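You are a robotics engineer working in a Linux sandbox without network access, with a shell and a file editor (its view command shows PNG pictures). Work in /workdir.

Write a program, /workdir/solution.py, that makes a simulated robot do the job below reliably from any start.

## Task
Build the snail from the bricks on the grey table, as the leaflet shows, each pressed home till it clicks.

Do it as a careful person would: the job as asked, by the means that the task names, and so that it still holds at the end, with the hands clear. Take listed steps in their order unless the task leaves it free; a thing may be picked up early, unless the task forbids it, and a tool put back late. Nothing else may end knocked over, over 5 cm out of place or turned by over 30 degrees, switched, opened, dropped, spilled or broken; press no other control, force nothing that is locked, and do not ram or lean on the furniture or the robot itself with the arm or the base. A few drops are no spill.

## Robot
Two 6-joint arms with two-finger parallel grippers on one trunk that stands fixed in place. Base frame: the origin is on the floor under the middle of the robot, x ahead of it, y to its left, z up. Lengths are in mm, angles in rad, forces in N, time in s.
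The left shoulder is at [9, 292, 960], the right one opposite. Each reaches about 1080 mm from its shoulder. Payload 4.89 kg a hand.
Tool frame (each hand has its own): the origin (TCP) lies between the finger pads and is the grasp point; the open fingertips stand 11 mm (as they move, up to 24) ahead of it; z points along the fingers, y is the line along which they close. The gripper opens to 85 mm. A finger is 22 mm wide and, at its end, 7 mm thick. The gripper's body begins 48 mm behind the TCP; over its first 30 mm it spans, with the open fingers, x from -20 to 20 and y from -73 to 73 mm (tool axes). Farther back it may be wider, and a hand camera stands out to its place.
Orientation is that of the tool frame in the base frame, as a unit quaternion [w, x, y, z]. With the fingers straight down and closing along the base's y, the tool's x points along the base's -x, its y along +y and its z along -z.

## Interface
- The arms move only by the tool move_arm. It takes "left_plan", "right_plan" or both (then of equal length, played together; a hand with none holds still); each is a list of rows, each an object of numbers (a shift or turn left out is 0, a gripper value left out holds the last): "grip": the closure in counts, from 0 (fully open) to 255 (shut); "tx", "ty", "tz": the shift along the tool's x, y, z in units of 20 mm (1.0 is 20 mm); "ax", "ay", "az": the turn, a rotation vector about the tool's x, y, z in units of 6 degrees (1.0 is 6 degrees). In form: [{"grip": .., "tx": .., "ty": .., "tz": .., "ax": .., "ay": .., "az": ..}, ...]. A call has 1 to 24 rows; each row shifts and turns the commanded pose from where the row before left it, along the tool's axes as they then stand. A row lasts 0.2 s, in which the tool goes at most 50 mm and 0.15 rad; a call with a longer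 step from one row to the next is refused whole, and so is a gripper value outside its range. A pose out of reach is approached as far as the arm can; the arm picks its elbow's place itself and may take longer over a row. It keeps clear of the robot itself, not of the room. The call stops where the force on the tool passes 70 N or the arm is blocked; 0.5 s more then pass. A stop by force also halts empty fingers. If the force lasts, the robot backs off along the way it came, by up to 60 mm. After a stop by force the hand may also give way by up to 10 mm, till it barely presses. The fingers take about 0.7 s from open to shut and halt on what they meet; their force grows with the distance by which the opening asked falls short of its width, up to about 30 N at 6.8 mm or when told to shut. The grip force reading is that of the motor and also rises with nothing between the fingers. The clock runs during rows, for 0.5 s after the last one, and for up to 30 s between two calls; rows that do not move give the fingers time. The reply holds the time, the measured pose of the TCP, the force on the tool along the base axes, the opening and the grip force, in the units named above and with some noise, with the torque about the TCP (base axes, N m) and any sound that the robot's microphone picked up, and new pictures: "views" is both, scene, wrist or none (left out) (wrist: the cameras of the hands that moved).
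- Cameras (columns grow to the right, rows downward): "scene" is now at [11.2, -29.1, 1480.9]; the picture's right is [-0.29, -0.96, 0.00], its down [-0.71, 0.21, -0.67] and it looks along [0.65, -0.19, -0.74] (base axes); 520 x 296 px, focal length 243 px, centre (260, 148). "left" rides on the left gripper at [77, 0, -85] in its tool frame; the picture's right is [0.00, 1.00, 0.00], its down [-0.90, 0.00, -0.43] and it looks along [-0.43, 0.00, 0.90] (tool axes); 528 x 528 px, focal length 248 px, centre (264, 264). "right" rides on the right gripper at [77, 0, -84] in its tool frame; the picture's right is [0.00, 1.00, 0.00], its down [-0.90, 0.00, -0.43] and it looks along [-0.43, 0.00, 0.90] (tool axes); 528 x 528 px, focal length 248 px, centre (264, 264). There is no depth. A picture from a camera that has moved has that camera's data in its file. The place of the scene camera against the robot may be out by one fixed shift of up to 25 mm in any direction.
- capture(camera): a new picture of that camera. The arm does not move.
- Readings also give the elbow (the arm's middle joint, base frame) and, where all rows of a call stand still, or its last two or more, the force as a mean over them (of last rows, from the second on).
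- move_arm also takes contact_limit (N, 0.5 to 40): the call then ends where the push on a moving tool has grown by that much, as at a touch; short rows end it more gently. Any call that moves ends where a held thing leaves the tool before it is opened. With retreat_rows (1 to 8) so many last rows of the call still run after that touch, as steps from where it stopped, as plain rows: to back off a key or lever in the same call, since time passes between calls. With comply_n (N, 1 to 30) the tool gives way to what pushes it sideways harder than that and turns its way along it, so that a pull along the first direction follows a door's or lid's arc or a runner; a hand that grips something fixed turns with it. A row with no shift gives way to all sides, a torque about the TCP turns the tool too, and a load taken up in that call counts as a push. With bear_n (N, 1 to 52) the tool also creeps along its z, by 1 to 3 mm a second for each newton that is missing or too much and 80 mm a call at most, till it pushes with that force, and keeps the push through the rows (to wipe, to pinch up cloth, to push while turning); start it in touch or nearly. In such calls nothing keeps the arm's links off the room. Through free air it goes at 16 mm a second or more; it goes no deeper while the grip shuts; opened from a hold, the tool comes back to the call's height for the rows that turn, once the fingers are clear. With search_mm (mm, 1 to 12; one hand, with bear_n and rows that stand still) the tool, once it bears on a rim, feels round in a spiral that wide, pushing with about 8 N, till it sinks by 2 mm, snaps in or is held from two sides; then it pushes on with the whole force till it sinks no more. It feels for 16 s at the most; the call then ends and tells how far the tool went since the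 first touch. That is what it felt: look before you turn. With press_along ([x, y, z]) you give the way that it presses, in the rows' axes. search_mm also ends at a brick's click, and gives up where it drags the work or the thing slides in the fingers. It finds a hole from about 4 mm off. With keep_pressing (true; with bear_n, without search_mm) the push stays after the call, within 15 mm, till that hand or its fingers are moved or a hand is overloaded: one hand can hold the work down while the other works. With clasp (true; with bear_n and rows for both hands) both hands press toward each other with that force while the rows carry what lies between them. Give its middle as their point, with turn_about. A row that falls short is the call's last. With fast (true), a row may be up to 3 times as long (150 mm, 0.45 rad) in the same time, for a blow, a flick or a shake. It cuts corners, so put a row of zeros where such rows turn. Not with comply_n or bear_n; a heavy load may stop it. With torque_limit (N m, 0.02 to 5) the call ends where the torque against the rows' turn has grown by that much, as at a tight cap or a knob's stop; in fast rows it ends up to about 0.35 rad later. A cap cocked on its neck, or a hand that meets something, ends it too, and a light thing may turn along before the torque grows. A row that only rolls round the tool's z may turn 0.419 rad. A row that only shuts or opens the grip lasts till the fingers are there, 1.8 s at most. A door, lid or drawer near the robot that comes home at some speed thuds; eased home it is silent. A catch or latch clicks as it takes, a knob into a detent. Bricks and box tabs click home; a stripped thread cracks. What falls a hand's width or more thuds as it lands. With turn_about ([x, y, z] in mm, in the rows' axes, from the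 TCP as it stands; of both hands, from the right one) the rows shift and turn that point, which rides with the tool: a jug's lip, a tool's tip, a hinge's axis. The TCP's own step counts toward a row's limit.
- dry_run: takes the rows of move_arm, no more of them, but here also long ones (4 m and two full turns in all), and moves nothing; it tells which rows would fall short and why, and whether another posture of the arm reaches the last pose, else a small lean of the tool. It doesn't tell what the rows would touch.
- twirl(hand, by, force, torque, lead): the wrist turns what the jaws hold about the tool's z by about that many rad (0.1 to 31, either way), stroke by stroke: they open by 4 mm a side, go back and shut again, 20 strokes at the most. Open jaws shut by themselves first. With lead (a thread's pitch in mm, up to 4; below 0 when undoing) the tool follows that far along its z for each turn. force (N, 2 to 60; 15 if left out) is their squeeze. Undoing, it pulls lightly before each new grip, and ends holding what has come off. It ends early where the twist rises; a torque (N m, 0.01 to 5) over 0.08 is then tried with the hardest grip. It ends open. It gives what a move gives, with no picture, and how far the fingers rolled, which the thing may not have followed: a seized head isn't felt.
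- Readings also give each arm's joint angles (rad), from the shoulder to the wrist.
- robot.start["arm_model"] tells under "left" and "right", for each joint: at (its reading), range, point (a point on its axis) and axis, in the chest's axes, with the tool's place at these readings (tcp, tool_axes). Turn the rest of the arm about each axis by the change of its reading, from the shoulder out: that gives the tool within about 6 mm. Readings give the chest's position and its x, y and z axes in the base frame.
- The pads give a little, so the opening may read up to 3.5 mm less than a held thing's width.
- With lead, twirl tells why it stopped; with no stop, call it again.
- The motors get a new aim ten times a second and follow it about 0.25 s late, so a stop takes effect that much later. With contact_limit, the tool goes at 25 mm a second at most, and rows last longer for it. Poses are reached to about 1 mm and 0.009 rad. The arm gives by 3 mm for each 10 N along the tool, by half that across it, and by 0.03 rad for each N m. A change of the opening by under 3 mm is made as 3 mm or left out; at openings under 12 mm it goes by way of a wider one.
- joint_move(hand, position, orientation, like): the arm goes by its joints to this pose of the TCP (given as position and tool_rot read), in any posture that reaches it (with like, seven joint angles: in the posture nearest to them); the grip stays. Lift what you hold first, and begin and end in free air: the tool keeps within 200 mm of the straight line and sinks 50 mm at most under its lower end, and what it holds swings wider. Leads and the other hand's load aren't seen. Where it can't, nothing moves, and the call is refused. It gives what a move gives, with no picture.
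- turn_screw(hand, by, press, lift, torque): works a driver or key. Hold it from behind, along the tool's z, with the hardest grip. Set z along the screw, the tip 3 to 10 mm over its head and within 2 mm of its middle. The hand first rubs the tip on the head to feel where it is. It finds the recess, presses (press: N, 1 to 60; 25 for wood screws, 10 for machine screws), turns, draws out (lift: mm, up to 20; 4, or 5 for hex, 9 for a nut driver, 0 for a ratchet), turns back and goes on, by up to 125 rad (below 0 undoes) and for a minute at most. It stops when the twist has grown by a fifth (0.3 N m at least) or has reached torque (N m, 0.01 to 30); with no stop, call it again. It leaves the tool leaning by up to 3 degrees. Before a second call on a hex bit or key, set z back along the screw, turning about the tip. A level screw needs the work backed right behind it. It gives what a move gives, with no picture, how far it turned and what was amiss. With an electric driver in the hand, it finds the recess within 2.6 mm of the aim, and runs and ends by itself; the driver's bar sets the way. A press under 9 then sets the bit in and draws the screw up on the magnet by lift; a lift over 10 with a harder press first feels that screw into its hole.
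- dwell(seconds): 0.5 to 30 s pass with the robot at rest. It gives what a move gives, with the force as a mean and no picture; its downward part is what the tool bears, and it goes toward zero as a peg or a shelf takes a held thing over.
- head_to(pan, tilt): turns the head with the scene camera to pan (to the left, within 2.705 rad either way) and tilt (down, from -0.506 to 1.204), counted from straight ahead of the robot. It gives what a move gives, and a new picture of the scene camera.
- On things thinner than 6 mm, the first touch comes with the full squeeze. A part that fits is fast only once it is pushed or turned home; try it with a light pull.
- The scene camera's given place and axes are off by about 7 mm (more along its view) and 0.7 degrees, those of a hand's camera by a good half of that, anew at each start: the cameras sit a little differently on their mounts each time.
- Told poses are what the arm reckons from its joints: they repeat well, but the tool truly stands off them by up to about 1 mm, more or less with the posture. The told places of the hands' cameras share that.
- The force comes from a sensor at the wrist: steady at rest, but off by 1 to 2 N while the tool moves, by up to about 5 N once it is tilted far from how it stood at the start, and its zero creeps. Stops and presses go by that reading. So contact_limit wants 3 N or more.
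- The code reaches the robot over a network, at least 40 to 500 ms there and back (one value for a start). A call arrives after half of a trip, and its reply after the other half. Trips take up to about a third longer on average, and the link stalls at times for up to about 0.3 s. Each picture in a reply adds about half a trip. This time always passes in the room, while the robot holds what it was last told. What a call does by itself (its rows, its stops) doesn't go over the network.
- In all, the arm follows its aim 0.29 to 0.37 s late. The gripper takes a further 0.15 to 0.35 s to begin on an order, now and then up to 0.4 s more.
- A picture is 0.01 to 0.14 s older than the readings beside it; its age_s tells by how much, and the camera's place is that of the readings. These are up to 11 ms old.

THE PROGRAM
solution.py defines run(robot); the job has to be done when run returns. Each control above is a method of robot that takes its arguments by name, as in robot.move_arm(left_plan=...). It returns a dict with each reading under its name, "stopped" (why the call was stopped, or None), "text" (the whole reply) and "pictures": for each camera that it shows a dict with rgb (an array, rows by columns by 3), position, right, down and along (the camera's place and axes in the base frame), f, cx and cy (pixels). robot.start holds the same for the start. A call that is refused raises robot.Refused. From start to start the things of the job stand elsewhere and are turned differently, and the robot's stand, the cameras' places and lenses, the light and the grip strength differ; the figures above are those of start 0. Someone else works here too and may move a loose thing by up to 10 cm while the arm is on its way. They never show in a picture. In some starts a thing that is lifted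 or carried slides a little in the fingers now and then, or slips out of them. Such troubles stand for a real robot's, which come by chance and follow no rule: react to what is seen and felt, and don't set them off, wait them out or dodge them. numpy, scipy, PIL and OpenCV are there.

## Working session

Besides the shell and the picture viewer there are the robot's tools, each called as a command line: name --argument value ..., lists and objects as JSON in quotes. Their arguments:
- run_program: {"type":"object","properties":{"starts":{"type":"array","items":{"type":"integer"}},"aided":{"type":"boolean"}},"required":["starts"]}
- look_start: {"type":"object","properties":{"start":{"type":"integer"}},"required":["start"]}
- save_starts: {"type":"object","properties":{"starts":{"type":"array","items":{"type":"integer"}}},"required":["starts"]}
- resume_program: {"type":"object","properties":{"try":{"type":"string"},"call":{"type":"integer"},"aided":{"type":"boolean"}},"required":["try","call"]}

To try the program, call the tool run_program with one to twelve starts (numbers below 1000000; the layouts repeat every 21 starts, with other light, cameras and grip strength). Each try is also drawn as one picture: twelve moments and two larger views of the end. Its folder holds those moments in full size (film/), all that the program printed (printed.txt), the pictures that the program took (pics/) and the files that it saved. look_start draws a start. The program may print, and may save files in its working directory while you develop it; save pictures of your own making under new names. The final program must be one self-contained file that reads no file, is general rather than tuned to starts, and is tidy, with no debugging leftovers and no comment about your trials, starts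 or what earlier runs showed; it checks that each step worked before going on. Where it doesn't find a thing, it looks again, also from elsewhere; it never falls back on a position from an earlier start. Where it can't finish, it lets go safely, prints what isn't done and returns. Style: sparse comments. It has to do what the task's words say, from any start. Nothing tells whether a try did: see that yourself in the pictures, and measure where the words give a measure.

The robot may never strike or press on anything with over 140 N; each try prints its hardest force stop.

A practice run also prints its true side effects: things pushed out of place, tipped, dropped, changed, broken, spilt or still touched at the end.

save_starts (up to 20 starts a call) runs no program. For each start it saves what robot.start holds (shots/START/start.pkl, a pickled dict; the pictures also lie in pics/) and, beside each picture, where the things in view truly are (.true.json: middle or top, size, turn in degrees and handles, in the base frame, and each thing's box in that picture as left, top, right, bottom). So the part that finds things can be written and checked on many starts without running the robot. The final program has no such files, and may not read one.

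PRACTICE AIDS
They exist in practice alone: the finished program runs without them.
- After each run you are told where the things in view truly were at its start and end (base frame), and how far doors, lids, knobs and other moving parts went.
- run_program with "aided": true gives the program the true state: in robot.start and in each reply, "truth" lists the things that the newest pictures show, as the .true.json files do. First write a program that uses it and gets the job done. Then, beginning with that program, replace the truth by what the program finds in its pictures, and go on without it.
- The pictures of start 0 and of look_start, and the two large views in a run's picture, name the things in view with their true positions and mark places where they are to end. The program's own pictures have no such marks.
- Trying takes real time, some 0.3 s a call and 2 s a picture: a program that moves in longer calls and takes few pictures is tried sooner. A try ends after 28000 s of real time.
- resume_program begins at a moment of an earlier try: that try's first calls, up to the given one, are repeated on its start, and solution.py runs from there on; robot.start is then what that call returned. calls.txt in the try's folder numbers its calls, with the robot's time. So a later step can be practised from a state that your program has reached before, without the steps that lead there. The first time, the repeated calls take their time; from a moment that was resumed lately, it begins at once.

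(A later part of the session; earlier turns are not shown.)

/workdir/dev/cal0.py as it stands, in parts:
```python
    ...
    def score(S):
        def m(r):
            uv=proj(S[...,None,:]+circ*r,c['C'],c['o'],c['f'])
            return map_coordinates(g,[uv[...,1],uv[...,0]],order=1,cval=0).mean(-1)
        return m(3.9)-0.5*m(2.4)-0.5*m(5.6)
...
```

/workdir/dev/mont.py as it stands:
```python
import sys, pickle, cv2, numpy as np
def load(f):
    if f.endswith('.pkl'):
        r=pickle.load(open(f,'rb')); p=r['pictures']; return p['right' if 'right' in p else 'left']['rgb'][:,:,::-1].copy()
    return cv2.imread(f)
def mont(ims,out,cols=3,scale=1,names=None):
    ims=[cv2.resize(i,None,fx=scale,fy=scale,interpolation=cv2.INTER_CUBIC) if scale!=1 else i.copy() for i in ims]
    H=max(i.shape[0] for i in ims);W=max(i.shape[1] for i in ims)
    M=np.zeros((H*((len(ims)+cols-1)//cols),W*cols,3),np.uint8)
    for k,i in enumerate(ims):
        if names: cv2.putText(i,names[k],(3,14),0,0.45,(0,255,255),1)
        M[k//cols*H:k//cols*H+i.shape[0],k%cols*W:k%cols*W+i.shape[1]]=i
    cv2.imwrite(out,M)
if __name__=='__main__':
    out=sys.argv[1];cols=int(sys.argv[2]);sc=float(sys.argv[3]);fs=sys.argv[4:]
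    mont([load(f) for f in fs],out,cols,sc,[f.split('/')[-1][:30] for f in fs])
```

run_program --starts '[2]'

```text
start 2: the program ran to its end; ended at 110 s after 74 calls; force stops 0; side effects: none; picture: runs/005_start2/film.png
truly, at the start (base frame, mm): green base plate middle [781.0, -348.0, 745.0], turned -163.0 degrees; yellow two-by-two sloped brick middle [641.0, -246.0, 752.0], turned 81.0 degrees; yellow two-by-four brick middle [951.0, -425.0, 752.0], turned 34.0 degrees; yellow two-by-three brick middle [648.0, -117.0, 752.0], turned -156.0 degrees; blue two-by-four brick middle [1006.0, -660.0, 752.0], turned -40.0 degrees; yellow two-by-two brick middle [497.0, -156.0, 752.0], turned -174.0 degrees; red two-by-two brick middle [906.0, -572.0, 752.0], turned 117.0 degrees; pink two-by-two brick middle [693.0, -213.0, 752.0], turned -58.0 degrees; yellow two-by-three brick middle [714.0, -147.0, 752.0], turned 161.0 degrees; blue two-by-two sloped brick middle [498.0, 11.0, 752.0], turned 63.0 degrees; blue two-by-two sloped brick middle [578.0, -101.0, 752.0], turned -42.0 degrees; white round brick middle [604.0, -313.0, 752.0], turned -119.0 degrees; snail leaflet middle [892.0, -156.0, 887.0], turned -48.0 degrees
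truly, at the end (base frame, mm): green base plate middle [781.0, -349.0, 745.0], turned -163.0 degrees; yellow two-by-two sloped brick middle [641.0, -246.0, 752.0], turned 81.0 degrees; yellow two-by-four brick middle [951.0, -425.0, 752.0], turned 34.0 degrees; yellow two-by-three brick middle [648.0, -117.0, 752.0], turned -156.0 degrees; blue two-by-four brick middle [1006.0, -660.0, 752.0], turned -40.0 degrees; yellow two-by-two brick middle [497.0, -156.0, 752.0], turned -174.0 degrees; red two-by-two brick middle [906.0, -572.0, 752.0], turned 117.0 degrees; pink two-by-two brick middle [693.0, -213.0, 752.0], turned -58.0 degrees; yellow two-by-three brick middle [714.0, -147.0, 752.0], turned 161.0 degrees; blue two-by-two sloped brick middle [498.0, 11.0, 752.0], turned 63.0 degrees; blue two-by-two sloped brick middle [578.0, -101.0, 752.0], turned -42.0 degrees; white round brick middle [604.0, -313.0, 752.0], turned -119.0 degrees
[0.1, 0.0, -0.4] gap 48.5 [-0.133, 0.62, 0.0, 1.759, 2.377, 1.571, 0.668] 73.2 None
go right [ 690 -370  780] err [ 0.1 -0.3 -0.1] [-0.0018  0.0008  0.0052] stop None t 74.9 q [-0.134, 0.621, 0.0, 1.758, 2.377, 1.571, 0.658]
    [690.2, -370.3, 773.8] [0.0, 0.387, 0.922, 0.0] F [0.6, -0.1, 0.6] gap 33.3 [-0.134, 0.632, 0.0, 1.761, 2.391, 1.571, 0.658] 77.5 stopped in row 10 (right hand)
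    [690.2, -370.2, 773.9] [0.0, 0.387, 0.922, -0.001] F [0.7, 0.0, 0.1] gap 33.3 [-0.134, 0.632, 0.0, 1.759, 2.391, 1.571, 0.66] 78.8 None
    [690.2, -370.2, 773.8] [0.0, 0.386, 0.923, 0.0] F [0.2, 0.0, 2.4] gap 33.3 [-0.134, 0.632, 0.0, 1.761, 2.393, 1.571, 0.658] 80.2 None
    [690.2, -370.2, 773.8] [0.0, 0.387, 0.922, 0.0] F [0.2, 0.1, 2.4] gap 33.3 [-0.134, 0.632, 0.0, 1.761, 2.393, 1.571, 0.658] 81.6 None
    [690.1, -370.2, 782.3] [0.0, 0.387, 0.922, -0.001] F [0.2, 0.0, -0.3] gap 33.3 [-0.134, 0.616, 0.0, 1.758, 2.374, 1.571, 0.658] 82.6 None
go right [ 690 -370  780] err [ 0.  -0.3  0.5] [-0.0018  0.0008 -0.0037] stop None t 84.3 q [-0.134, 0.62, 0.0, 1.758, 2.377, 1.571, 0.667]
    [690.1, -370.4, 764.0] [0.0, 0.391, 0.92, -0.001] F [0.4, 0.2, 0.4] gap 0.0 [-0.134, 0.649, 0.0, 1.763, 2.412, 1.571, 0.667] 89.0 stopped in row 20 (right hand)
    [690.2, -370.4, 764.0] [0.0, 0.391, 0.92, -0.001] F [0.5, 0.0, 0.2] gap 0.0 [-0.134, 0.649, 0.0, 1.763, 2.41, 1.571, 0.667] 90.2 None
    [690.2, -370.4, 764.0] [0.0, 0.391, 0.92, -0.001] F [0.3, 0.1, 0.2] gap 0.0 [-0.134, 0.649, 0.0, 1.763, 2.41, 1.571, 0.667] 91.6 None
    [690.2, -370.4, 764.0] [0.0, 0.391, 0.92, -0.001] F [-0.3, 0.1, 2.7] gap 0.0 [-0.134, 0.649, 0.0, 1.763, 2.412, 1.571, 0.667] 93.0 None
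    [690.0, -370.2, 772.8] [0.0, 0.391, 0.92, -0.001] F [0.5, 0.2, -0.5] gap 0.0 [-0.134, 0.634, 0.0, 1.761, 2.393, 1.571, 0.667] 94.1 None
go right [ 600 -300 1000] err [-1.  -1.1  0. ] [-0.0008 -0.0018 -0.0011] stop None t 96.1 q [-0.028, 0.161, 0.0, 1.768, 1.93, 1.573, 0.775]
go right [ 520 -130 1150] err [-0.4 -0.9  1.1] [0.004 0.    0.006] stop None t 98.3 q [0.311, 0.08, 0.0, 1.466, 1.548, 1.567, 0.305]
go right [ 520 -130 1150] err [ 0.6 -0.4 -0.3] [-0.004  0.     0.004] stop None t 101.5 q [0.314, 0.084, 0.0, 1.466, 1.548, 1.573, 0.311]
go right [ 520 -130 1150] err [ 0.   0.6 -0.1] [-0.     -0.0028 -0.0057] stop None t 105.9 q [0.316, 0.082, 0.0, 1.468, 1.552, 1.571, -1.25]
go right [ 520 -130 1150] err [-0.3 -0.4 -0.2] [0.0014 0.0071 0.0028] stop None t 108.8 q [0.311, 0.084, 0.0, 1.464, 1.543, 1.567, -1.262]
```

```bash
cd /workdir; cut -c1-200 runs/005_start2/printed.txt; python3 - <<'EOF'
import sys; sys.path.insert(0,'dev')
from mont import *
mont([pickle.load(open(f'runs/005_start2/head{k}.pkl','rb'))['pictures']['scene']['rgb'][:,130:390,::-1] for k in range(4)],'pics/m1.png',2,3)
EOF
```

```text
go left [ 330  130 1250] err [-0.3 -0.2  0. ] [-0.002 -0.002  0.   ] stop None t 2.4 q [0.478, -0.241, 0.0, 1.503, 1.265, 1.571, 0.478]
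go right [ 700 -330  850] err [-0.1 -0.1  0.6] [0.     0.     0.0033] stop None t 4.6 q [-0.07, 0.536, 0.0, 1.672, 2.208, 1.571, 0.726]
    [699.9, -330.1, 850.4] [0.002, 0.387, 0.922, 0.001] F [0.2, -0.1, 0.0] gap 85.1 [-0.07, 0.536, 0.0, 1.674, 2.211, 1.569, 0.726] 5.6 None
    [699.9, -330.1, 850.4] [0.002, 0.387, 0.922, 0.001] F [0.2, -0.2, 0.0] gap 85.1 [-0.07, 0.536, 0.0, 1.674, 2.211, 1.569, 0.726] 6.7 None
    [699.9, -330.1, 850.4] [0.002, 0.387, 0.922, 0.001] F [0.2, 0.0, -0.2] gap 85.1 [-0.07, 0.536, 0.0, 1.674, 2.211, 1.569, 0.726] 7.7 None
tx
    [699.9, -330.1, 850.4] [0.002, 0.387, 0.922, 0.001] F [0.0, 0.0, 0.0] gap 85.1 [-0.07, 0.536, 0.0, 1.674, 2.211, 1.569, 0.726] 8.9 None
    [699.9, -330.1, 850.4] [0.002, 0.387, 0.922, 0.001] F [0.2, -0.2, 0.1] gap 85.1 [-0.07, 0.536, 0.0, 1.674, 2.211, 1.569, 0.726] 10.1 None
    [699.9, -330.1, 850.4] [0.002, 0.387, 0.922, 0.001] F [0.1, 0.0, -0.2] gap 85.1 [-0.07, 0.536, 0.0, 1.674, 2.211, 1.569, 0.726] 11.3 None
    [698.9, -329.8, 850.3] [0.002, 0.387, 0.922, 0.001] F [0.2, 0.1, -0.1] gap 85.1 [-0.07, 0.532, 0.0, 1.677, 2.213, 1.569, 0.726] 12.6 None
    [698.9, -329.8, 850.3] [0.002, 0.387, 0.922, 0.001] F [0.2, 0.0, 0.1] gap 85.1 [-0.07, 0.534, 0.0, 1.677, 2.213, 1.569, 0.726] 13.8 None
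    [698.9, -329.8, 850.3] [0.002, 0.387, 0.922, 0.001] F [0.3, 0.3, -0.2] gap 85.1 [-0.07, 0.534, 0.0, 1.677, 2.213, 1.569, 0.726] 15.0 None
    [698.9, -329.8, 850.3] [0.002, 0.387, 0.922, 0.001] F [0.4, 0.4, -0.1] gap 85.1 [-0.07, 0.534, 0.0, 1.677, 2.213, 1.569, 0.726] 16.2 None
ty
    [699.7, -328.7, 850.4] [0.001, 0.387, 0.922, 0.0] F [0.2, 0.1, 0.1] gap 85.1 [-0.068, 0.534, 0.0, 1.676, 2.211, 1.569, 0.728] 17.4 None
    [699.7, -328.7, 850.4] [0.002, 0.387, 0.922, 0.001] F [0.2, 0.2, -0.3] gap 85.1 [-0.068, 0.534, 0.0, 1.676, 2.211, 1.569, 0.728] 18.7 None
    [699.7, -328.7, 850.4] [0.002, 0.387, 0.922, 0.001] F [0.2, 0.1, -0.2] gap 85.1 [-0.068, 0.534, 0.0, 1.676, 2.211, 1.569, 0.728] 19.9 None
    [699.7, -328.7, 850.4] [0.002, 0.387, 0.922, 0.001] F [0.1, 0.2, -0.2] gap 85.1 [-0.068, 0.534, 0.0, 1.676, 2.211, 1.569, 0.728] 21.1 None
    [699.7, -328.7, 850.4] [0.002, 0.387, 0.922, 0.001] F [0.0, -0.1, -0.2] gap 85.1 [-0.068, 0.534, 0.0, 1.676, 2.211, 1.569, 0.728] 22.3 None
    [699.7, -328.7, 850.4] [0.002, 0.387, 0.922, 0.001] F [0.1, 0.0, -0.2] gap 85.1 [-0.068, 0.534, 0.0, 1.676, 2.211, 1.569, 0.728] 23.5 None
    [699.7, -327.7, 850.5] [0.002, 0.387, 0.922, 0.001] F [0.1, 0.1, -0.1] gap 85.1 [-0.066, 0.536, 0.0, 1.674, 2.211, 1.569, 0.73] 24.8 None
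az
    [699.7, -327.8, 850.4] [0.001, 0.391, 0.92, 0.001] F [0.0, -0.1, 0.0] gap 85.1 [-0.066, 0.536, 0.0, 1.674, 2.211, 1.569, 0.738] 26.0 None
    [699.7, -327.8, 850.4] [0.001, 0.391, 0.92, 0.001] F [0.1, 0.1, -0.4] gap 85.1 [-0.066, 0.536, 0.0, 1.674, 2.211, 1.569, 0.738] 27.2 None
    [699.7, -327.8, 850.5] [0.001, 0.391, 0.92, 0.001] F [0.2, 0.3, -0.4] gap 85.1 [-0.066, 0.536, 0.0, 1.674, 2.211, 1.569, 0.738] 28.5 None
    [699.7, -327.8, 850.5] [0.001, 0.391, 0.92, 0.001] F [0.0, 0.1, -0.4] gap 85.1 [-0.066, 0.536, 0.0, 1.674, 2.211, 1.569, 0.738] 29.8 None
    [699.7, -327.8, 850.4] [0.002, 0.395, 0.919, 0.001] F [0.1, 0.2, -0.3] gap 85.1 [-0.066, 0.536, 0.0, 1.674, 2.211, 1.569, 0.747] 31.0 None
    [699.7, -327.8, 850.4] [0.002, 0.395, 0.919, 0.001] F [0.1, 0.0, -0.2] gap 85.1 [-0.066, 0.536, 0.0, 1.674, 2.211, 1.569, 0.747] 32.2 None
    [699.7, -327.8, 850.4] [0.002, 0.395, 0.919, 0.001] F [0.2, -0.1, -0.3] gap 85.1 [-0.066, 0.536, 0.0, 1.674, 2.211, 1.569, 0.747] 33.4 None
tz
    [699.7, -327.8, 850.4] [0.002, 0.395, 0.919, 0.001] F [0.3, 0.0, -0.3] gap 85.1 [-0.066, 0.536, 0.0, 1.674, 2.211, 1.569, 0.747] 34.6 None
    [699.7, -327.8, 850.4] [0.002, 0.395, 0.919, 0.001] F [0.1, 0.0, -0.4] gap 85.1 [-0.066, 0.536, 0.0, 1.674, 2.211, 1.569, 0.747] 35.8 None
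    [699.4, -327.9, 849.3] [0.002, 0.395, 0.919, 0.001] F [0.1, 0.0, -0.2] gap 85.1 [-0.066, 0.536, 0.0, 1.674, 2.213, 1.569, 0.747] 37.0 None
    [699.4, -327.9, 849.4] [0.002, 0.395, 0.919, 0.001] F [0.0, 0.1, 0.0] gap 85.1 [-0.066, 0.536, 0.0, 1.674, 2.213, 1.569, 0.747] 38.3 None
    [699.4, -327.9, 849.4] [0.002, 0.395, 0.919, 0.001] F [0.0, 0.0, -0.2] gap 85.1 [-0.066, 0.536, 0.0, 1.674, 2.213, 1.569, 0.747] 39.5 None
    [699.4, -327.9, 849.4] [0.002, 0.395, 0.919, 0.001] F [0.1, -0.1, -0.2] gap 85.1 [-0.066, 0.536, 0.0, 1.674, 2.213, 1.569, 0.747] 40.7 None
    [699.4, -327.9, 849.3] [0.002, 0.395, 0.919, 0.001] F [0.1, -0.1, -0.3] gap 85.1 [-0.066, 0.536, 0.0, 1.674, 2.213, 1.569, 0.747] 41.9 None
down
    [699.7, -328.0, 846.8] [0.002, 0.395, 0.919, 0.001] F [-0.2, 0.1, -0.2] gap 85.1 [-0.066, 0.541, 0.0, 1.677, 2.22, 1.569, 0.747] 43.1 None
    [699.7, -327.7, 844.7] [0.002, 0.395, 0.919, 0.001] F [0.3, 0.0, 0.0] gap 85.1 [-0.066, 0.543, 0.0, 1.677, 2.224, 1.569, 0.747] 44.4 None
    [699.6, -327.9, 842.5] [0.002, 0.395, 0.919, 0.001] F [0.1, 0.0, 0.2] gap 85.1 [-0.066, 0.546, 0.0, 1.679, 2.229, 1.569, 0.747] 45.6 None
    [699.6, -327.8, 840.6] [0.002, 0.395, 0.919, 0.001] F [0.2, 0.3, 0.1] gap 85.1 [-0.066, 0.55, 0.0, 1.681, 2.232, 1.569, 0.747] 46.8 None
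    [699.8, -327.8, 838.4] [0.002, 0.395, 0.919, 0.001] F [0.4, 0.5, 0.2] gap 85.1 [-0.066, 0.552, 0.0, 1.682, 2.238, 1.569, 0.747] 48.0 None
    [699.6, -327.9, 836.4] [0.002, 0.395, 0.919, 0.001] F [0.4, 0.8, 0.0] gap 85.1 [-0.066, 0.555, 0.0, 1.684, 2.241, 1.569, 0.747] 49.2 None
    [699.9, -327.7, 834.4] [0.002, 0.395, 0.919, 0.001] F [0.3, 0.0, 0.1] gap 85.1 [-0.066, 0.559, 0.0, 1.686, 2.246, 1.569, 0.747] 50.5 None
    [699.6, -328.0, 832.5] [0.001, 0.395, 0.919, 0.001] F [0.1, 0.2, 0.3] gap 85.1 [-0.066, 0.56, 0.0, 1.688, 2.25, 1.569, 0.747] 51.7 None
go right [ 690 -370  780] err [-0.1 -0.2  0.2] [ 0.0011 -0.0026 -0.0056] stop None t 52.9 q [-0.136, 0.62, 0.0, 1.763, 2.384, 1.569, 0.668]
    [690.4, -370.0, 760.9] [0.002, 0.391, 0.921, 0.003] F [0.1, 0.2, 1.1] gap 85.1 [-0.136, 0.653, 0.0, 1.77, 2.429, 1.567, 0.667] 58.3 stopped in row 24 (right hand)
    [690.4, -369.9, 761.1] [0.002, 0.391, 0.921, 0.001] F [0.2, 0.0, 1.2] gap 85.1 [-0.134, 0.653, 0.0, 1.768, 2.426, 1.571, 0.668] 59.5 None
    [690.6, -370.3, 761.3] [-0.001, 0.391, 0.92, 0.0] F [0.0, 0.5, 3.3] gap 85.1 [-0.134, 0.654, 0.0, 1.763, 2.416, 1.571, 0.667] 60.9 None
    [690.6, -370.3, 761.2] [0.0, 0.391, 0.92, 0.001] F [0.0, -0.1, 2.7] gap 85.1 [-0.136, 0.654, 0.0, 1.765, 2.419, 1.567, 0.665] 62.4 None
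    [690.3, -370.8, 769.4] [-0.001, 0.391, 0.92, 0.0] F [0.4, 0.2, -0.2] gap 85.1 [-0.134, 0.641, 0.0, 1.761, 2.4, 1.571, 0.667] 63.4 None
go right [ 690 -370  780] err [-0.1  0.8  0.2] [ 0.0008  0.0018 -0.0037] stop None t 65.1 q [-0.133, 0.62, 0.0, 1.759, 2.377, 1.571, 0.668]
    [690.0, -369.3, 771.8] [-0.001, 0.391, 0.92, 0.0] F [0.3, -0.1, 0.9] gap 48.5 [-0.134, 0.635, 0.0, 1.761, 2.396, 1.571, 0.668] 68.1 stopped in row 12 (right hand)
    [689.9, -369.2, 771.9] [-0.001, 0.391, 0.92, 0.0] F [0.2, -0.1, 0.5] gap 48.5 [-0.133, 0.635, 0.0, 1.761, 2.395, 1.571, 0.668] 69.3 None
    [690.0, -369.2, 771.9] [-0.001, 0.391, 0.92, 0.0] F [0.4, -0.1, 0.6] gap 48.5 [-0.133, 0.635, 0.0, 1.761, 2.395, 1.571, 0.668] 70.8 None
    [689.9, -369.3, 771.8] [-0.001, 0.39, 0.921, 0.0] F [-0.3, -0.3, 2.8] gap 48.5 [-0.134, 0.635, 0.0, 1.763, 2.396, 1.569, 0.668] 72.2 None
    [689.8, -369.3, 780.8] [0.0, 0.391, 0.921, -0.001] F [0.1, 0.0, -0.4] gap 48.5 [-0.133, 0.62, 0.0, 1.759, 2.377, 1.571, 0.668] 73.2 None
go right [ 690 -370  780] err [ 0.1 -0.3 -0.1] [-0.0018  0.0008  0.0052] stop None t 74.9 q [-0.134, 0.621, 0.0, 1.758, 2.377, 1.571, 0.658]
    [690.2, -370.3, 773.8] [0.0, 0.387, 0.922, 0.0] F [0.6, -0.1, 0.6] gap 33.3 [-0.134, 0.632, 0.0, 1.761, 2.391, 1.571, 0.658] 77.5 stopped in row 10 (right hand)
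    [690.2, -370.2, 773.9] [0.0, 0.387, 0.922, -0.001] F [0.7, 0.0, 0.1] gap 33.3 [-0.134, 0.632, 0.0, 1.759, 2.391, 1.571, 0.66] 78.8 None
    [690.2, -370.2, 773.8] [0.0, 0.386, 0.923, 0.0] F [0.2, 0.0, 2.4] gap 33.3 [-0.134, 0.632, 0.0, 1.761, 2.393, 1.571, 0.658] 80.2 None
    [690.2, -370.2, 773.8] [0.0, 0.387, 0.922, 0.0] F [0.2, 0.1, 2.4] gap 33.3 [-0.134, 0.632, 0.0, 1.761, 2.393, 1.571, 0.658] 81.6 None
    [690.1, -370.2, 782.3] [0.0, 0.387, 0.922, -0.001] F [0.2, 0.0, -0.3] gap 33.3 [-0.134, 0.616, 0.0, 1.758, 2.374, 1.571, 0.658] 82.6 None
go right [ 690 -370  780] err [ 0.  -0.3  0.5] [-0.0018  0.0008 -0.0037] stop None t 84.3 q [-0.134, 0.62, 0.0, 1.758, 2.377, 1.571, 0.667]
    [690.1, -370.4, 764.0] [0.0, 0.391, 0.92, -0.001] F [0.4, 0.2, 0.4] gap 0.0 [-0.134, 0.649, 0.0, 1.763, 2.412, 1.571, 0.667] 89.0 stopped in row 20 (right hand)
    [690.2, -370.4, 764.0] [0.0, 0.391, 0.92, -0.001] F [0.5, 0.0, 0.2] gap 0.0 [-0.134, 0.649, 0.0, 1.763, 2.41, 1.571, 0.667] 90.2 None
    [690.2, -370.4, 764.0] [0.0, 0.391, 0.92, -0.001] F [0.3, 0.1, 0.2] gap 0.0 [-0.134, 0.649, 0.0, 1.763, 2.41, 1.571, 0.667] 91.6 None
    [690.2, -370.4, 764.0] [0.0, 0.391, 0.92, -0.001] F [-0.3, 0.1, 2.7] gap 0.0 [-0.134, 0.649, 0.0, 1.763, 2.412, 1.571, 0.667] 93.0 None
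    [690.0, -370.2, 772.8] [0.0, 0.391, 0.92, -0.001] F [0.5, 0.2, -0.5] gap 0.0 [-0.134, 0.634, 0.0, 1.761, 2.393, 1.571, 0.667] 94.1 None
go right [ 600 -300 1000] err [-1.  -1.1  0. ] [-0.0008 -0.0018 -0.0011] stop None t 96.1 q [-0.028, 0.161, 0.0, 1.768, 1.93, 1.573, 0.775]
go right [ 520 -130 1150] err [-0.4 -0.9  1.1] [0.004 0.    0.006] stop None t 98.3 q [0.311, 0.08, 0.0, 1.466, 1.548, 1.567, 0.305]
go right [ 520 -130 1150] err [ 0.6 -0.4 -0.3] [-0.004  0.     0.004] stop None t 101.5 q [0.314, 0.084, 0.0, 1.466, 1.548, 1.573, 0.311]
go right [ 520 -130 1150] err [ 0.   0.6 -0.1] [-0.     -0.0028 -0.0057] stop None t 105.9 q [0.316, 0.082, 0.0, 1.468, 1.552, 1.571, -1.25]
go right [ 520 -130 1150] err [-0.3 -0.4 -0.2] [0.0014 0.0071 0.0028] stop None t 108.8 q [0.311, 0.084, 0.0, 1.464, 1.543, 1.567, -1.262]
```

View /workdir/pics/m1.png

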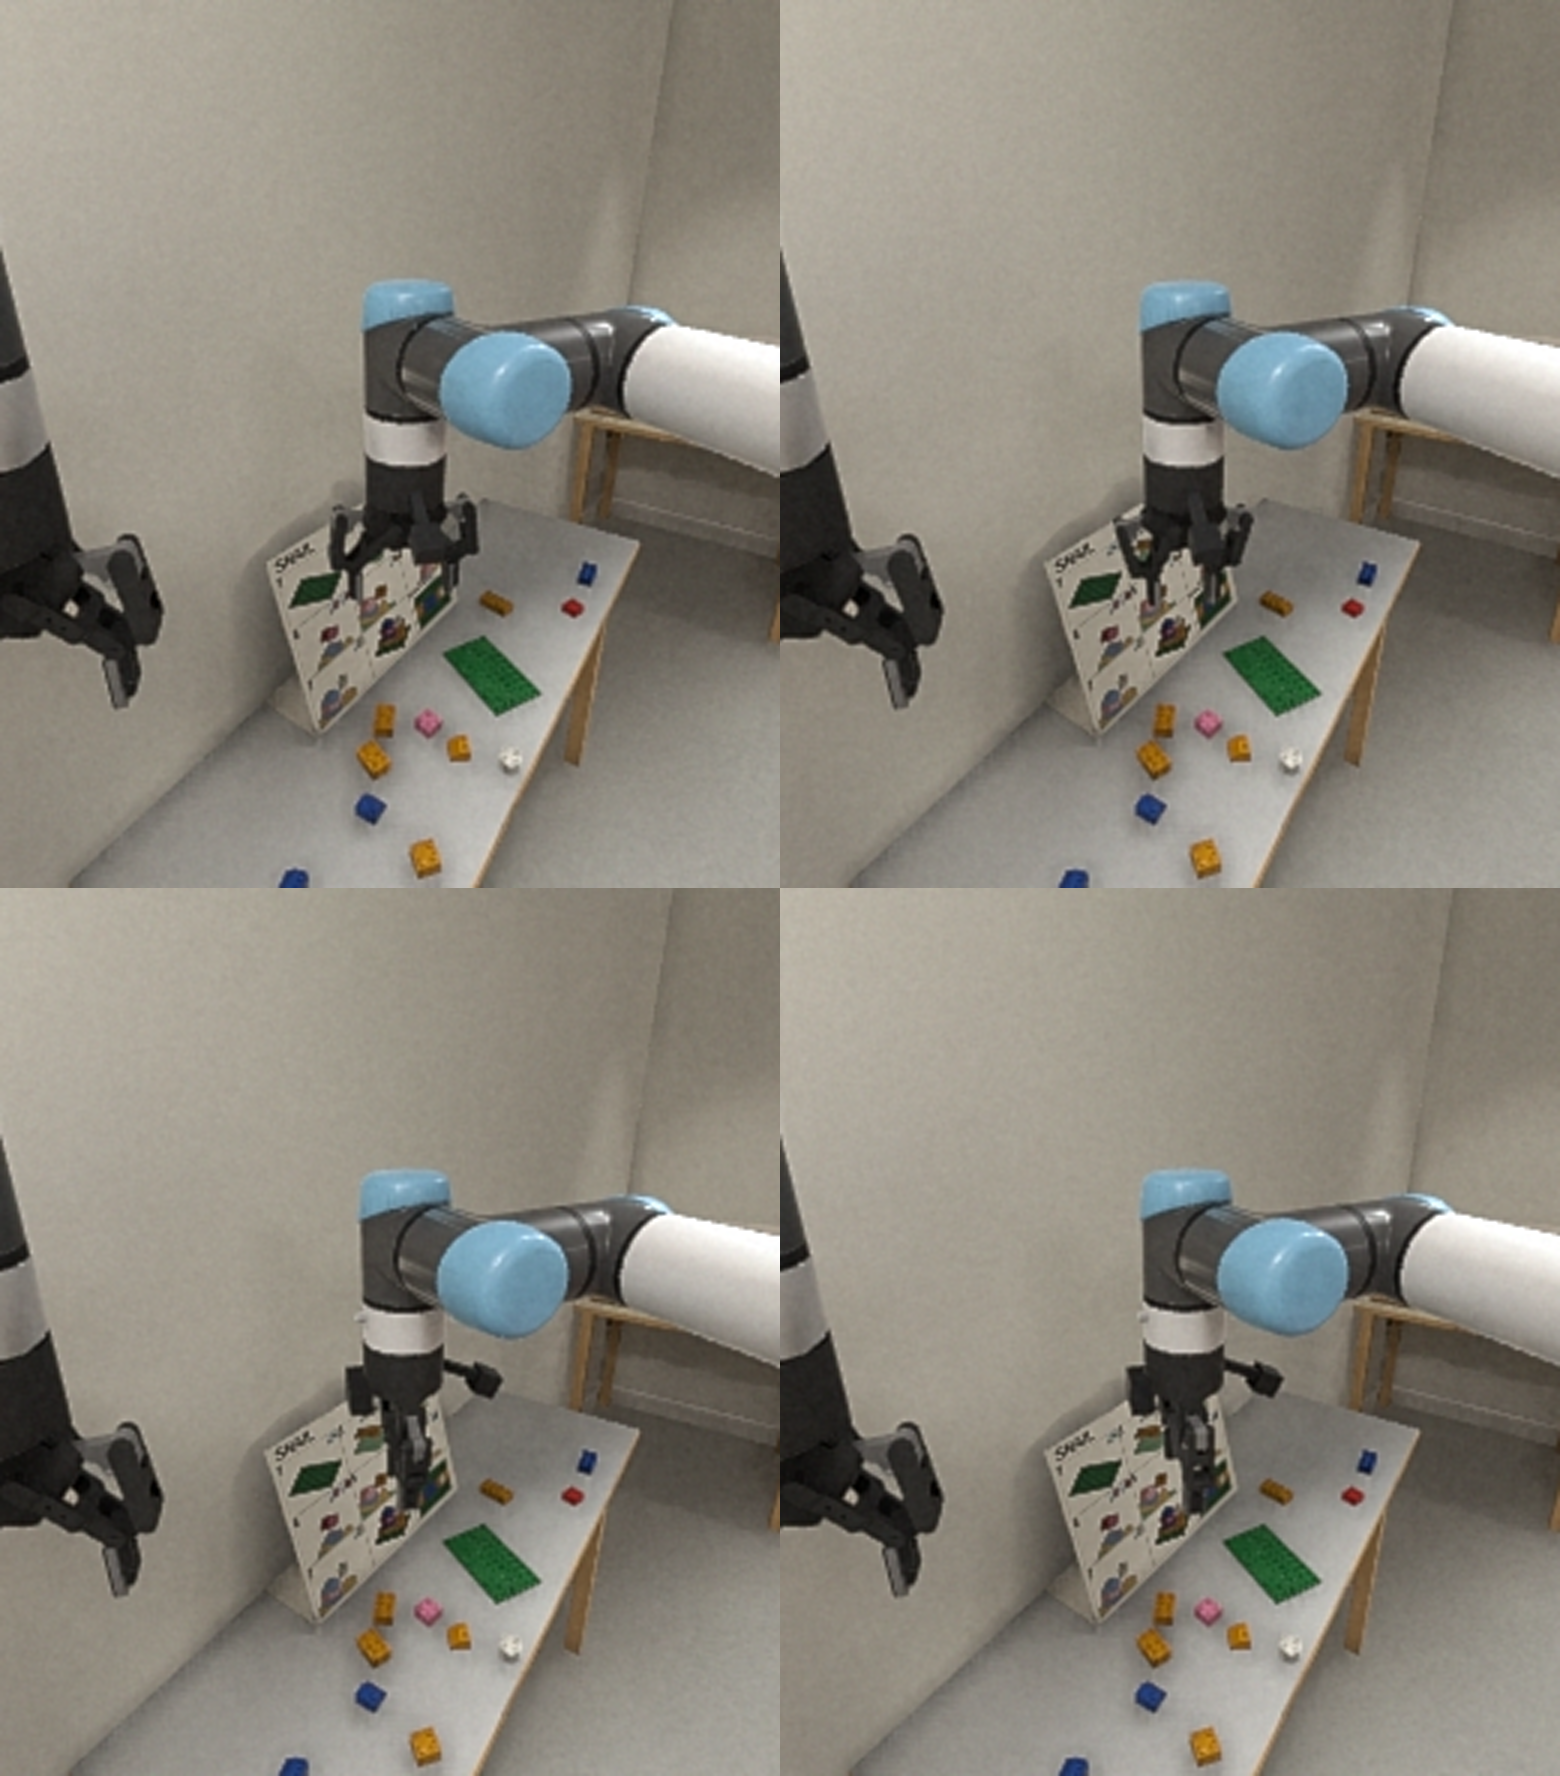

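```bash
mkdir -p /workdir/src; cd /workdir; cat > src/a_core.py <<'EOF'
"""Builds the leaflet's snail with one arm and its hand camera. Lengths in mm, angles in rad."""
import itertools

import cv2
import numpy as np
from scipy.optimize import least_squares
from scipy.spatial import ConvexHull
from scipy.spatial.transform import Rotation

PITCH, HIGH, STUD, THICK = 16.0, 19.2, 4.4, 6.4
RING_IN, RING_OUT = 3.0, 4.7
UP = np.array([0.0, 0.0, 1.0])


class GiveUp(Exception):
    pass


# ---------------------------------------------------------------- geometry

def norm(v):
    return np.linalg.norm(v, axis=-1)


def unit(v):
    return v / np.maximum(norm(v), 1e-9)[..., None]


def wrap(angle, period=2 * np.pi):
    return (angle + period / 2) % period - period / 2


def heading(angle):
    return np.array([np.cos(angle), np.sin(angle), 0.0])


def turn(vector):
    return cv2.Rodrigues(np.array(vector, float))[0]


def rotvec(matrix):
    return Rotation.from_matrix(matrix).as_rotvec()


def frame(origin=(0, 0, 0), axes=None):
    T = np.eye(4)
    T[:3, 3] = origin
    if axes is not None:
        T[:3, :3] = axes
    return T


def flat(x, y, z, yaw):
    return frame((x, y, z), turn((0, 0, yaw)))


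def nudge(step):
    return frame(step[:3], turn(step[3:]))


def inv(T):
    return frame(-T[:3, :3].T @ T[:3, 3], T[:3, :3].T)


def apply(T, points):
    return np.asarray(points) @ T[:3, :3].T + T[:3, 3]


def yaw_of(T):
    return np.arctan2(T[1, 0], T[0, 0])


def box(xs, ys, zs):
    return np.array(list(itertools.product(xs, ys, zs)), float)


class Shape:
    """A convex body with studs on top; the origin is the middle of its underside."""

    def __init__(self, corners, studs, symmetry):
        self.corners, self.studs, self.symmetry = corners, studs, symmetry
        self.size = np.ptp(corners, axis=0)
        hull = ConvexHull(corners)
        self.planes = np.unique(hull.equations.round(6), axis=0)
        normals, samples = hull.equations[:, :3], []
        for i, k in itertools.product(range(len(normals)), range(3)):
            j = hull.neighbors[i, k]
            if j > i and normals[i] @ normals[j] < 0.999:
                a, b = corners[np.delete(hull.simplices[i], k)]
                count = int(np.clip(norm(b - a) / 3, 1, 24))
                for s in (np.arange(count) + 0.5) / count:
                    samples.append([a + (b - a) * (0.04 + 0.92 * s), unit(b - a), normals[i], normals[j]])
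        self.edge, self.tangent, self.face_a, self.face_b = np.array(samples).transpose(1, 0, 2)
        self.sharp = (self.face_a * self.face_b).sum(1) < 0.9

    def hides(self, eye, points):
        """Which points lie behind the body or a stud, all given in the shape's own frame."""
        rays = points - eye
        out = self.planes[:, :3] @ eye + self.planes[:, 3] + 0.3
        rate = rays @ self.planes[:, :3].T
        t = -out / np.where(abs(rate) < 1e-9, 1e-9, rate)
        hidden = np.where(rate < 0, t, 0).max(1) < np.where(rate >= 0, t, 1).min(1).clip(max=1)
        for level in self.studs[0, 2] - np.array([0.3, STUD / 2]):
            t = (level - eye[2]) / np.where(abs(rays[:, 2]) < 1e-9, 1e-9, rays[:, 2])
            crossing = eye[:2] + t[:, None] * rays[:, :2]
            near = norm(crossing[:, None] - self.studs[:, :2]).min(1) < RING_OUT + 0.5
            hidden |= near & (t > 0) & (t < 1)
        return hidden


def make_shapes():
    def grid(nx, ny, height):
        return box((np.arange(nx) - (nx - 1) / 2) * PITCH, (np.arange(ny) - (ny - 1) / 2) * PITCH, [height + STUD])

    def block(nx, ny, height):
        x, y = nx * PITCH / 2 - 0.1, ny * PITCH / 2 - 0.1
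        return Shape(box((-x, x), (-y, y), (0, height)), grid(nx, ny, height), np.pi / (2 if nx == ny else 1))

    r = PITCH - 0.1
    profile = [(-r, 0), (r, 0), (r, 3.6), (0, HIGH), (-r, HIGH)]
    slope = np.array([(x, y, z) for x, z in profile for y in (-r, r)])
    drum = np.array([heading(a) * r + UP * z for a in np.arange(24) * np.pi / 12 for z in (0, HIGH)])
    return {"2x2": block(2, 2, HIGH), "2x3": block(3, 2, HIGH), "2x4": block(4, 2, HIGH),
            "slope": Shape(slope, grid(2, 2, HIGH)[:2], 2 * np.pi),
            "round": Shape(drum, grid(2, 2, HIGH), np.pi / 2), "plate": block(10, 6, THICK)}


SHAPES = make_shapes()


def fingertip(gap):
    """How far the fingertips stand ahead of the TCP."""
    return float(np.interp(gap, (0, 18, 33, 48, 65, 85), (24.0, 24.2, 23.3, 21.3, 17.5, 11.0)))


def finger_parts(gap):
    """Convex parts of the gripper in the tool frame."""
    g, tip = gap / 2, fingertip(gap)
    parts = [box((-37, 37), (-32, 32), (-100, -68)), box((-20, 20), (-20, 20), (-70, -48))]
    for s in (-1, 1):
        knuckle = box((-14, 14), (s * (g + 5), s * (g + 27)), (tip - 52, tip - 35))
        parts.append(box((-11, 11), (s * g, s * (g + 7.5)), (tip - 38, tip)))
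        parts.append(np.vstack([box((-8, 8), [s * (g + 8)], [tip - 8]),
                                box((-8, 8), (s * g, s * (g + 15)), [tip - 38])]))
        parts.append(np.vstack([box((-20, 20), (s * (g + 1), s * (g + 14)), (tip - 50, tip - 38)),
                                box((-20, 20), (s * 6, s * 20), [-70])]))
        parts.append(np.vstack([knuckle, box((-14, 14), (s * 50, s * (62 + gap / 8)), [tip - 92])]))
    return parts


EOF
cat > src/b_vision.py <<'EOF'
# ---------------------------------------------------------------- pictures

def told_camera(picture):
    u, _, vt = np.linalg.svd(np.array([picture[k] for k in ("right", "down", "along")], float).T)
    return frame(picture["position"], u @ vt)


class View:
    """A picture with its camera's pose and a mask of what the gripper leaves free."""

    def __init__(self, picture, mount=np.eye(4), tool=None, gap=85.0):
        self.rgb = np.asarray(picture["rgb"], np.float32)
        self.f, self.centre = float(picture["f"]), np.array([picture["cx"], picture["cy"]]) - 0.5
        self.told, self.tool = told_camera(picture), tool
        self.remount(mount)
        self.bright = np.log(cv2.GaussianBlur(self.rgb.max(2), (0, 0), 0.6) + 12)
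        red, green, blue = cv2.split(cv2.GaussianBlur(self.rgb, (0, 0), 0.6))
        self.tones = cv2.merge([red - green, green - blue, (red + green + blue) / 4])
        self.free = np.ones(self.rgb.shape[:2], np.uint8)
        if tool is not None:
            for part in finger_parts(gap):
                self.paint(self.free, apply(tool, part), 0)
            self.free = cv2.erode(self.free, np.ones((5, 5), np.uint8))

    def remount(self, mount):
        self.pose = self.told @ mount
        self.eye = self.pose[:3, 3]

    def project(self, points):
        local = (points - self.eye) @ self.pose[:3, :3]
        return self.centre + self.f * local[..., :2] / np.maximum(local[..., 2:], 1.0)

    def rays(self, pixels):
        xy = (np.asarray(pixels, float) - self.centre) / self.f
        return xy @ self.pose[:3, :2].T + self.pose[:3, 2]

    def on_level(self, pixels, z):
        rays = self.rays(pixels)
        return self.eye + rays * (z - self.eye[2]) / np.minimum(rays[..., 2:], -1e-3)

    def paint(self, image, points, value, corner=(0, 0)):
        outline = (np.clip(self.project(points) - corner, -1e4, 1e4) * 16).astype(np.int32)
        cv2.fillConvexPoly(image, cv2.convexHull(outline), value, shift=4)

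    def shows(self, points, blockers=()):
        seen = sample(self.free, self.project(points), cv2.INTER_NEAREST) > 0
        seen &= (points - self.eye) @ self.pose[:3, 2] > 20
        for shape, T in blockers:
            back = inv(T)
            seen &= ~shape.hides(apply(back, self.eye), apply(back, points))
        return seen


def sample(image, pixels, how=cv2.INTER_LINEAR):
    grid = np.ascontiguousarray(np.clip(pixels, -9, 9e3), np.float32)
    values = cv2.remap(image, grid.reshape(-1, grid.shape[-2], 2), None, how)
    return values.reshape(grid.shape[:-1] + image.shape[2:])


class StudMap:
    """How much each place of a plane looks like the bright rim of a hollow stud."""

    def __init__(self, view, plane, half, step=0.25):
        self.step, self.first = step, -np.array(half, float) - 7
        xs, ys = (np.arange(a, -a, step) for a in self.first)
        points = np.stack(np.broadcast_arrays(xs[None], ys[:, None], 0.0), -1)
        pixels = np.clip(view.project(apply(plane, points)), -9, 9e3).astype(np.float32)
        self.image = cv2.remap(view.bright, pixels, None, cv2.INTER_CUBIC, borderMode=cv2.BORDER_REPLICATE)
        reach = np.arange(-round(7 / step), round(7 / step) + 1) * step
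        radius = np.hypot(reach[None], reach[:, None])
        bands = [np.exp(-((radius - r) / 0.6) ** 2) for r in (3.85, 2.1, 5.6)]
        kernel = sum(w * band / band.sum() for w, band in zip((1, -0.6, -0.4), bands))
        self.score = cv2.filter2D(self.image, -1, kernel.astype(np.float32))

    def at(self, xy):
        return sample(self.score, (xy - self.first) / self.step)

    def roundness(self, xy):
        """Contrast between rim and hole that holds for three quarters of the way round."""
        ring = np.array([heading(a)[:2] for a in np.arange(16) * np.pi / 8])
        rim, hole = (sample(self.image, (xy[:, None] + ring * r - self.first) / self.step) for r in (3.85, 2.1))
        return np.quantile(rim - hole, 0.25, axis=1)

    def peaks(self, xy, reach):
        """The best place near each point, and whether it is a clear stud."""
        n = int(reach / self.step) + 1
        cells = np.round((xy - self.first) / self.step).astype(int)
        found, clear = xy.copy(), np.zeros(len(xy), bool)
        for k, (i, j) in enumerate(cells):
            patch = self.score[j - n:j + n + 1, i - n:i + n + 1]
            b, a = np.unravel_index(patch.argmax(), patch.shape)
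            if 0 < min(a, b) and max(a, b) < 2 * n and patch[b, a] > 0.04:
                lines = patch[b, a - 1:a + 2], patch[b - 1:b + 2, a]
                fine = [(v[2] - v[0]) / (2 * (2 * v[1] - v[0] - v[2]) + 1e-9) for v in lines]
                found[k] = self.first + (np.array([i + a - n, j + b - n]) + fine) * self.step
                clear[k] = True
        return found, clear & (self.roundness(found) > 0.015)


def find_studs(view, shape, T, blockers, reach):
    """Index and pixel of each stud that is found, and the number that should be in view."""
    rims = shape.studs[:, None] + box((-4, 4), (-4, 4), [0])
    seen = np.flatnonzero(view.shows(apply(T, rims.reshape(-1, 3)), blockers).reshape(-1, 4).all(1))
    if not len(seen) or (view.eye - T[:3, 3]) @ T[:3, 2] < 0.35 * norm(view.eye - T[:3, 3]):
        return seen[:0], np.zeros((0, 2)), 0
    plane = T @ frame(UP * shape.studs[0, 2])
    xy, clear = StudMap(view, plane, shape.size[:2] / 2).peaks(shape.studs[seen, :2], reach)
    return seen[clear], view.project(apply(plane, np.c_[xy, np.zeros(len(xy))]))[clear], len(seen)


def find_edges(view, shape, T, blockers, reach):
    """Model points on visible edges, their normals in the picture, the edge pixels found, and their strength."""
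    eye = apply(inv(T), view.eye)
    sight = unit(eye - shape.edge)
    a, b = (shape.face_a * sight).sum(1), (shape.face_b * sight).sum(1)
    use = np.where(shape.sharp, (np.maximum(a, b) > 0.03) & (abs(np.minimum(a, b)) > 0.08), a * b < 0)
    use[use] = view.shows(apply(T, shape.edge[use]), [(shape, T), *blockers]) if use.any() else []
    points = shape.edge[use]
    if not len(points):
        return points, np.zeros((0, 2)), np.zeros((0, 2)), np.zeros(0, bool)
    pixels = view.project(apply(T, points))
    along = unit(view.project(apply(T, points + shape.tangent[use])) - pixels)
    normals = along[:, ::-1] * (1, -1)
    steps = np.arange(-reach - 0.5, reach + 0.51, 0.25)
    line = pixels[:, None] + steps[:, None] * normals[:, None]
    profile = sum(sample(view.tones, line + s * along[:, None], cv2.INTER_CUBIC) for s in (-1, 0, 1)) / 3
    change = norm(profile[:, 4:] - profile[:, :-4])
    peak = (change[:, 1:-1] >= change[:, 2:]) & (change[:, 1:-1] > change[:, :-2])
    best = (change[:, 1:-1] * peak * np.exp(-(steps[3:-3] / reach) ** 2)).argmax(1)
    rows = np.arange(len(points))
    low, mid, high = (change[rows, best + k] for k in range(3))
    offset = steps[3:-3][best] + 0.125 * (high - low) / np.maximum(2 * mid - low - high, 1e-6)
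    return points, normals, pixels + offset[:, None] * normals, peak[rows, best] & (mid > 3.0)


class Fit:
    """A pose fitted to the studs and edges in one view; sigma holds it near its start, axis by axis."""

    def __init__(self, view, shape, T, sigma, blockers=(), reaches=(3.0, 1.5, 1.0)):
        start, step = T, np.zeros(6)
        scale = view.f / norm(view.eye - T[:3, 3])
        for reach in reaches:
            self.ids, self.pixels, self.due = find_studs(view, shape, T, blockers, reach + 0.3)
            points, normals, pixels, strong = find_edges(view, shape, T, blockers, max(1.5, reach * scale))

            def misses(x):
                pose = start @ nudge(x)
                return (view.project(apply(pose, shape.studs[self.ids])) - self.pixels,
                        ((view.project(apply(pose, points)) - pixels) * normals).sum(1))

            def residuals(x):
                studs, edges = misses(x)
                return np.r_[studs.ravel() / 0.2, edges[strong] / 0.7]

            for tolerance in (reach * 3, reach * 1.5, reach * 1.5):
                r = residuals(step)
                J = np.array([residuals(step + d) - r for d in np.eye(6) * 1e-4]).T * 1e4
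                w = 1 / (1 + (r / tolerance) ** 2)
                prior = 1 / np.square(sigma)
                step = step - np.linalg.solve((J.T * w) @ J + np.diag(prior), (J.T * w) @ r + prior * step)
            T = start @ nudge(step)
        studs, edges = misses(step)
        good = norm(studs) < max(0.7, 0.45 * scale)
        self.T, self.ids, self.pixels = T, self.ids[good], self.pixels[good]
        self.stud_share = good.sum() / max(self.due, 1)
        self.edge_count = len(points)
        self.edge_share = (strong & (abs(edges) < max(0.7, 0.4 * scale))).sum() / max(len(points), 1)
        self.dbg = (points, normals, pixels, strong, edges, studs)


EOF
cat > dev/t1.py <<'EOF'
import sys,time; sys.path.insert(0,'/workdir/dev')
exec(open('/workdir/src/a_core.py').read()+open('/workdir/src/b_vision.py').read())
import pickle
from mont import mont
np.set_printoptions(precision=3,suppress=True,linewidth=160)
R='runs/004_start0/'
def tool_of(r,h='right'):
    q=r[h+'_tool_rot']; return frame(r[h+'_position'],Rotation.from_quat([*q[1:],q[0]]).as_matrix())
def load(n,mount=np.eye(4)):
    r=pickle.load(open(R+n+'.pkl','rb'))
    return View(r['pictures']['right'],mount,tool_of(r),r['right_finger_gap']),r
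def tpose(r,name):
    t=[t for t in r['truth'] if t['name']==name][0]
    return flat(*t['centre'][:2],740,np.radians(t['yaw']))
def draw(v,fits,c=None,half=80,k=4):
    im=v.rgb[:,:,::-1].astype(np.uint8).copy(); im[v.free==0,2]+=40
    im=cv2.resize(im,None,fx=k,fy=k,interpolation=cv2.INTER_CUBIC)
    P=lambda p:tuple(((np.array(p)+0.5)*k-0.5).round().astype(int).tolist())
    for shape,f in fits:
        pts,nr,px,st,e,s=f.dbg
        for p,q,s_ in zip(v.project(apply(f.T,pts)),px,st):
            cv2.circle(im,P(p),1,(255,255,0),-1)
            if s_: cv2.circle(im,P(q),1,(0,0,255),-1)
        for p in f.pixels: cv2.circle(im,P(p),2,(0,255,255),-1)
    if c is None: return im
    a=np.clip(np.array(P(c))-half*k,0,528*k-2*half*k); return im[a[1]:a[1]+2*half*k,a[0]:a[0]+2*half*k]
if __name__=='__main__':
    S=np.array([5,5,.001,1e-5,1e-5,.1])
    mount=nudge([-3.3,-2.4,2.8,0,0,0]); obs=[]
    for n in ['pl2','pl3','pl4','pl5','hover0','hover1']:
        v,r=load(n,mount); T=tpose(r,'green base plate')
        f=Fit(v,SHAPES['plate'],T,np.array([5,5,5,.02,.02,.1]),reaches=(5,3,1.5,1)); obs.append((v,f))
        print(n,len(f.ids),f.due,f.edge_share.round(2),f.T[:3,3])
    def res(x,parts=False):
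        T=obs[0][1].T; T=flat(x[6],x[7],740,x[8]); o=[]
        for v,f in obs:
            v.remount(nudge(x[:6])); o.append((v.project(apply(T,SHAPES['plate'].studs[f.ids]))-f.pixels))
        return o if parts else np.concatenate(o).ravel()
    s=least_squares(res,np.r_[np.zeros(6),808,-264,np.radians(-58)])
    print(s.x,np.degrees(s.x[8]),[o.mean(0) for o in res(s.x,1)],np.std(s.fun))
    mount=nudge(s.x[:6]); ims=[]
    for n,name,sh in [('b_white_round_brick','white round brick','round'),('b_white_round_brick','yellow two-by-two sloped brick','slope'),('b_yellow_two-by-two_sloped_brick','yellow two-by-two sloped brick','slope'),('b_blue_two-by-two_sloped_brick','blue two-by-two sloped brick','slope'),('b_yellow_two-by-four_brick','yellow two-by-four brick','2x4'),('pre','yellow two-by-four brick','2x4'),('held0','yellow two-by-four brick','2x4'),('pl3','green base plate','plate')]:
        v,r=load(n,mount)
        T=min((flat(*t['centre'][:2],740,np.radians(t['yaw'])) for t in r['truth'] if t['name']==name),key=lambda T:norm(T[:2,3]-v.tool[:2,3]))
        t0=time.time(); f=Fit(v,SHAPES[sh],T,S); dt=time.time()-t0
        g=Fit(v,SHAPES[sh],T,np.array([5,5,5,.1,.1,.1]))
        print(n,sh,len(f.ids),f.due,f.edge_share.round(2),f.T[:3,3]-T[:3,3],np.degrees(yaw_of(f.T)).round(2),'| free',g.T[:3,3]-T[:3,3],rotvec(T[:3,:3].T@g.T[:3,:3]),round(dt,3))
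        ims.append(draw(v,[(SHAPES[sh],f)],v.project(apply(T,[0,0,10])),50 if sh in('round','slope') else 100,8 if sh in('round','slope') else 4))
    mont(ims,'pics/m1.png',4,0.6)
EOF
python3 dev/t1.py
```

```text
pl2 48 48 0.84 [ 806.152 -261.435  740.124]
pl3 58 58 0.99 [ 805.043 -263.863  740.351]
pl4 54 54 0.95 [ 805.823 -265.595  740.15 ]
pl5 45 45 0.99 [ 808.464 -261.454  739.781]
hover0 50 56 0.9 [ 804.202 -266.01   740.312]
hover1 44 47 0.89 [ 804.162 -266.314  740.237]
[  -6.148   -2.323    3.11    -0.012    0.032   -0.099  800.5   -261.99    -0.889] -50.93959083461565 [array([-0.233,  3.316]), array([-0.564,  0.702]), array([-0.444,  0.11 ]), array([0.7  , 1.946]), array([-0.078, -2.855]), array([ 0.232, -3.24 ])] 2.1912698044793837
b_white_round_brick round 0 4 0.43 [-0.166  0.255  0.   ] 140.02 | free [-1.203  0.538  2.126] [0.134 0.008 0.037] 0.014
b_white_round_brick slope 1 2 0.19 [-1.408 -0.278  0.   ] -131.66 | free [-3.023 -1.453  7.415] [-0.025 -0.027 -0.073] 0.015
b_yellow_two-by-two_sloped_brick slope 0 2 0.45 [ 0.285  0.477 -0.   ] -124.76 | free [ 1.264  1.372 -2.934] [ 0.053 -0.024  0.054] 0.014
b_blue_two-by-two_sloped_brick slope 1 2 0.83 [-3.384 -0.245 -0.   ] 85.97 | free [-2.668 -0.746  3.484] [-0.027 -0.058  0.098] 0.014
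b_yellow_two-by-four_brick 2x4 1 8 0.51 [ 0.51   1.546 -0.   ] -44.63 | free [-1.878 -0.431  0.802] [-0.154 -0.021  0.037] 0.022
pre 2x4 1 8 0.3 [-0.815  1.3    0.   ] -48.42 | free [-2.613  1.538  2.835] [-0.046 -0.012 -0.043] 0.023
held0 2x4 1 5 0.48 [-0.017  2.134  0.   ] -45.66 | free [ 0.65   1.627 -0.141] [ 0.031 -0.02  -0.016] 0.022
pl3 plate 1 58 0.31 [ 0.119  0.272 -0.   ] -58.13 | free [ 0.134  1.274 -1.024] [ 0.016 -0.013 -0.003] 0.093
```

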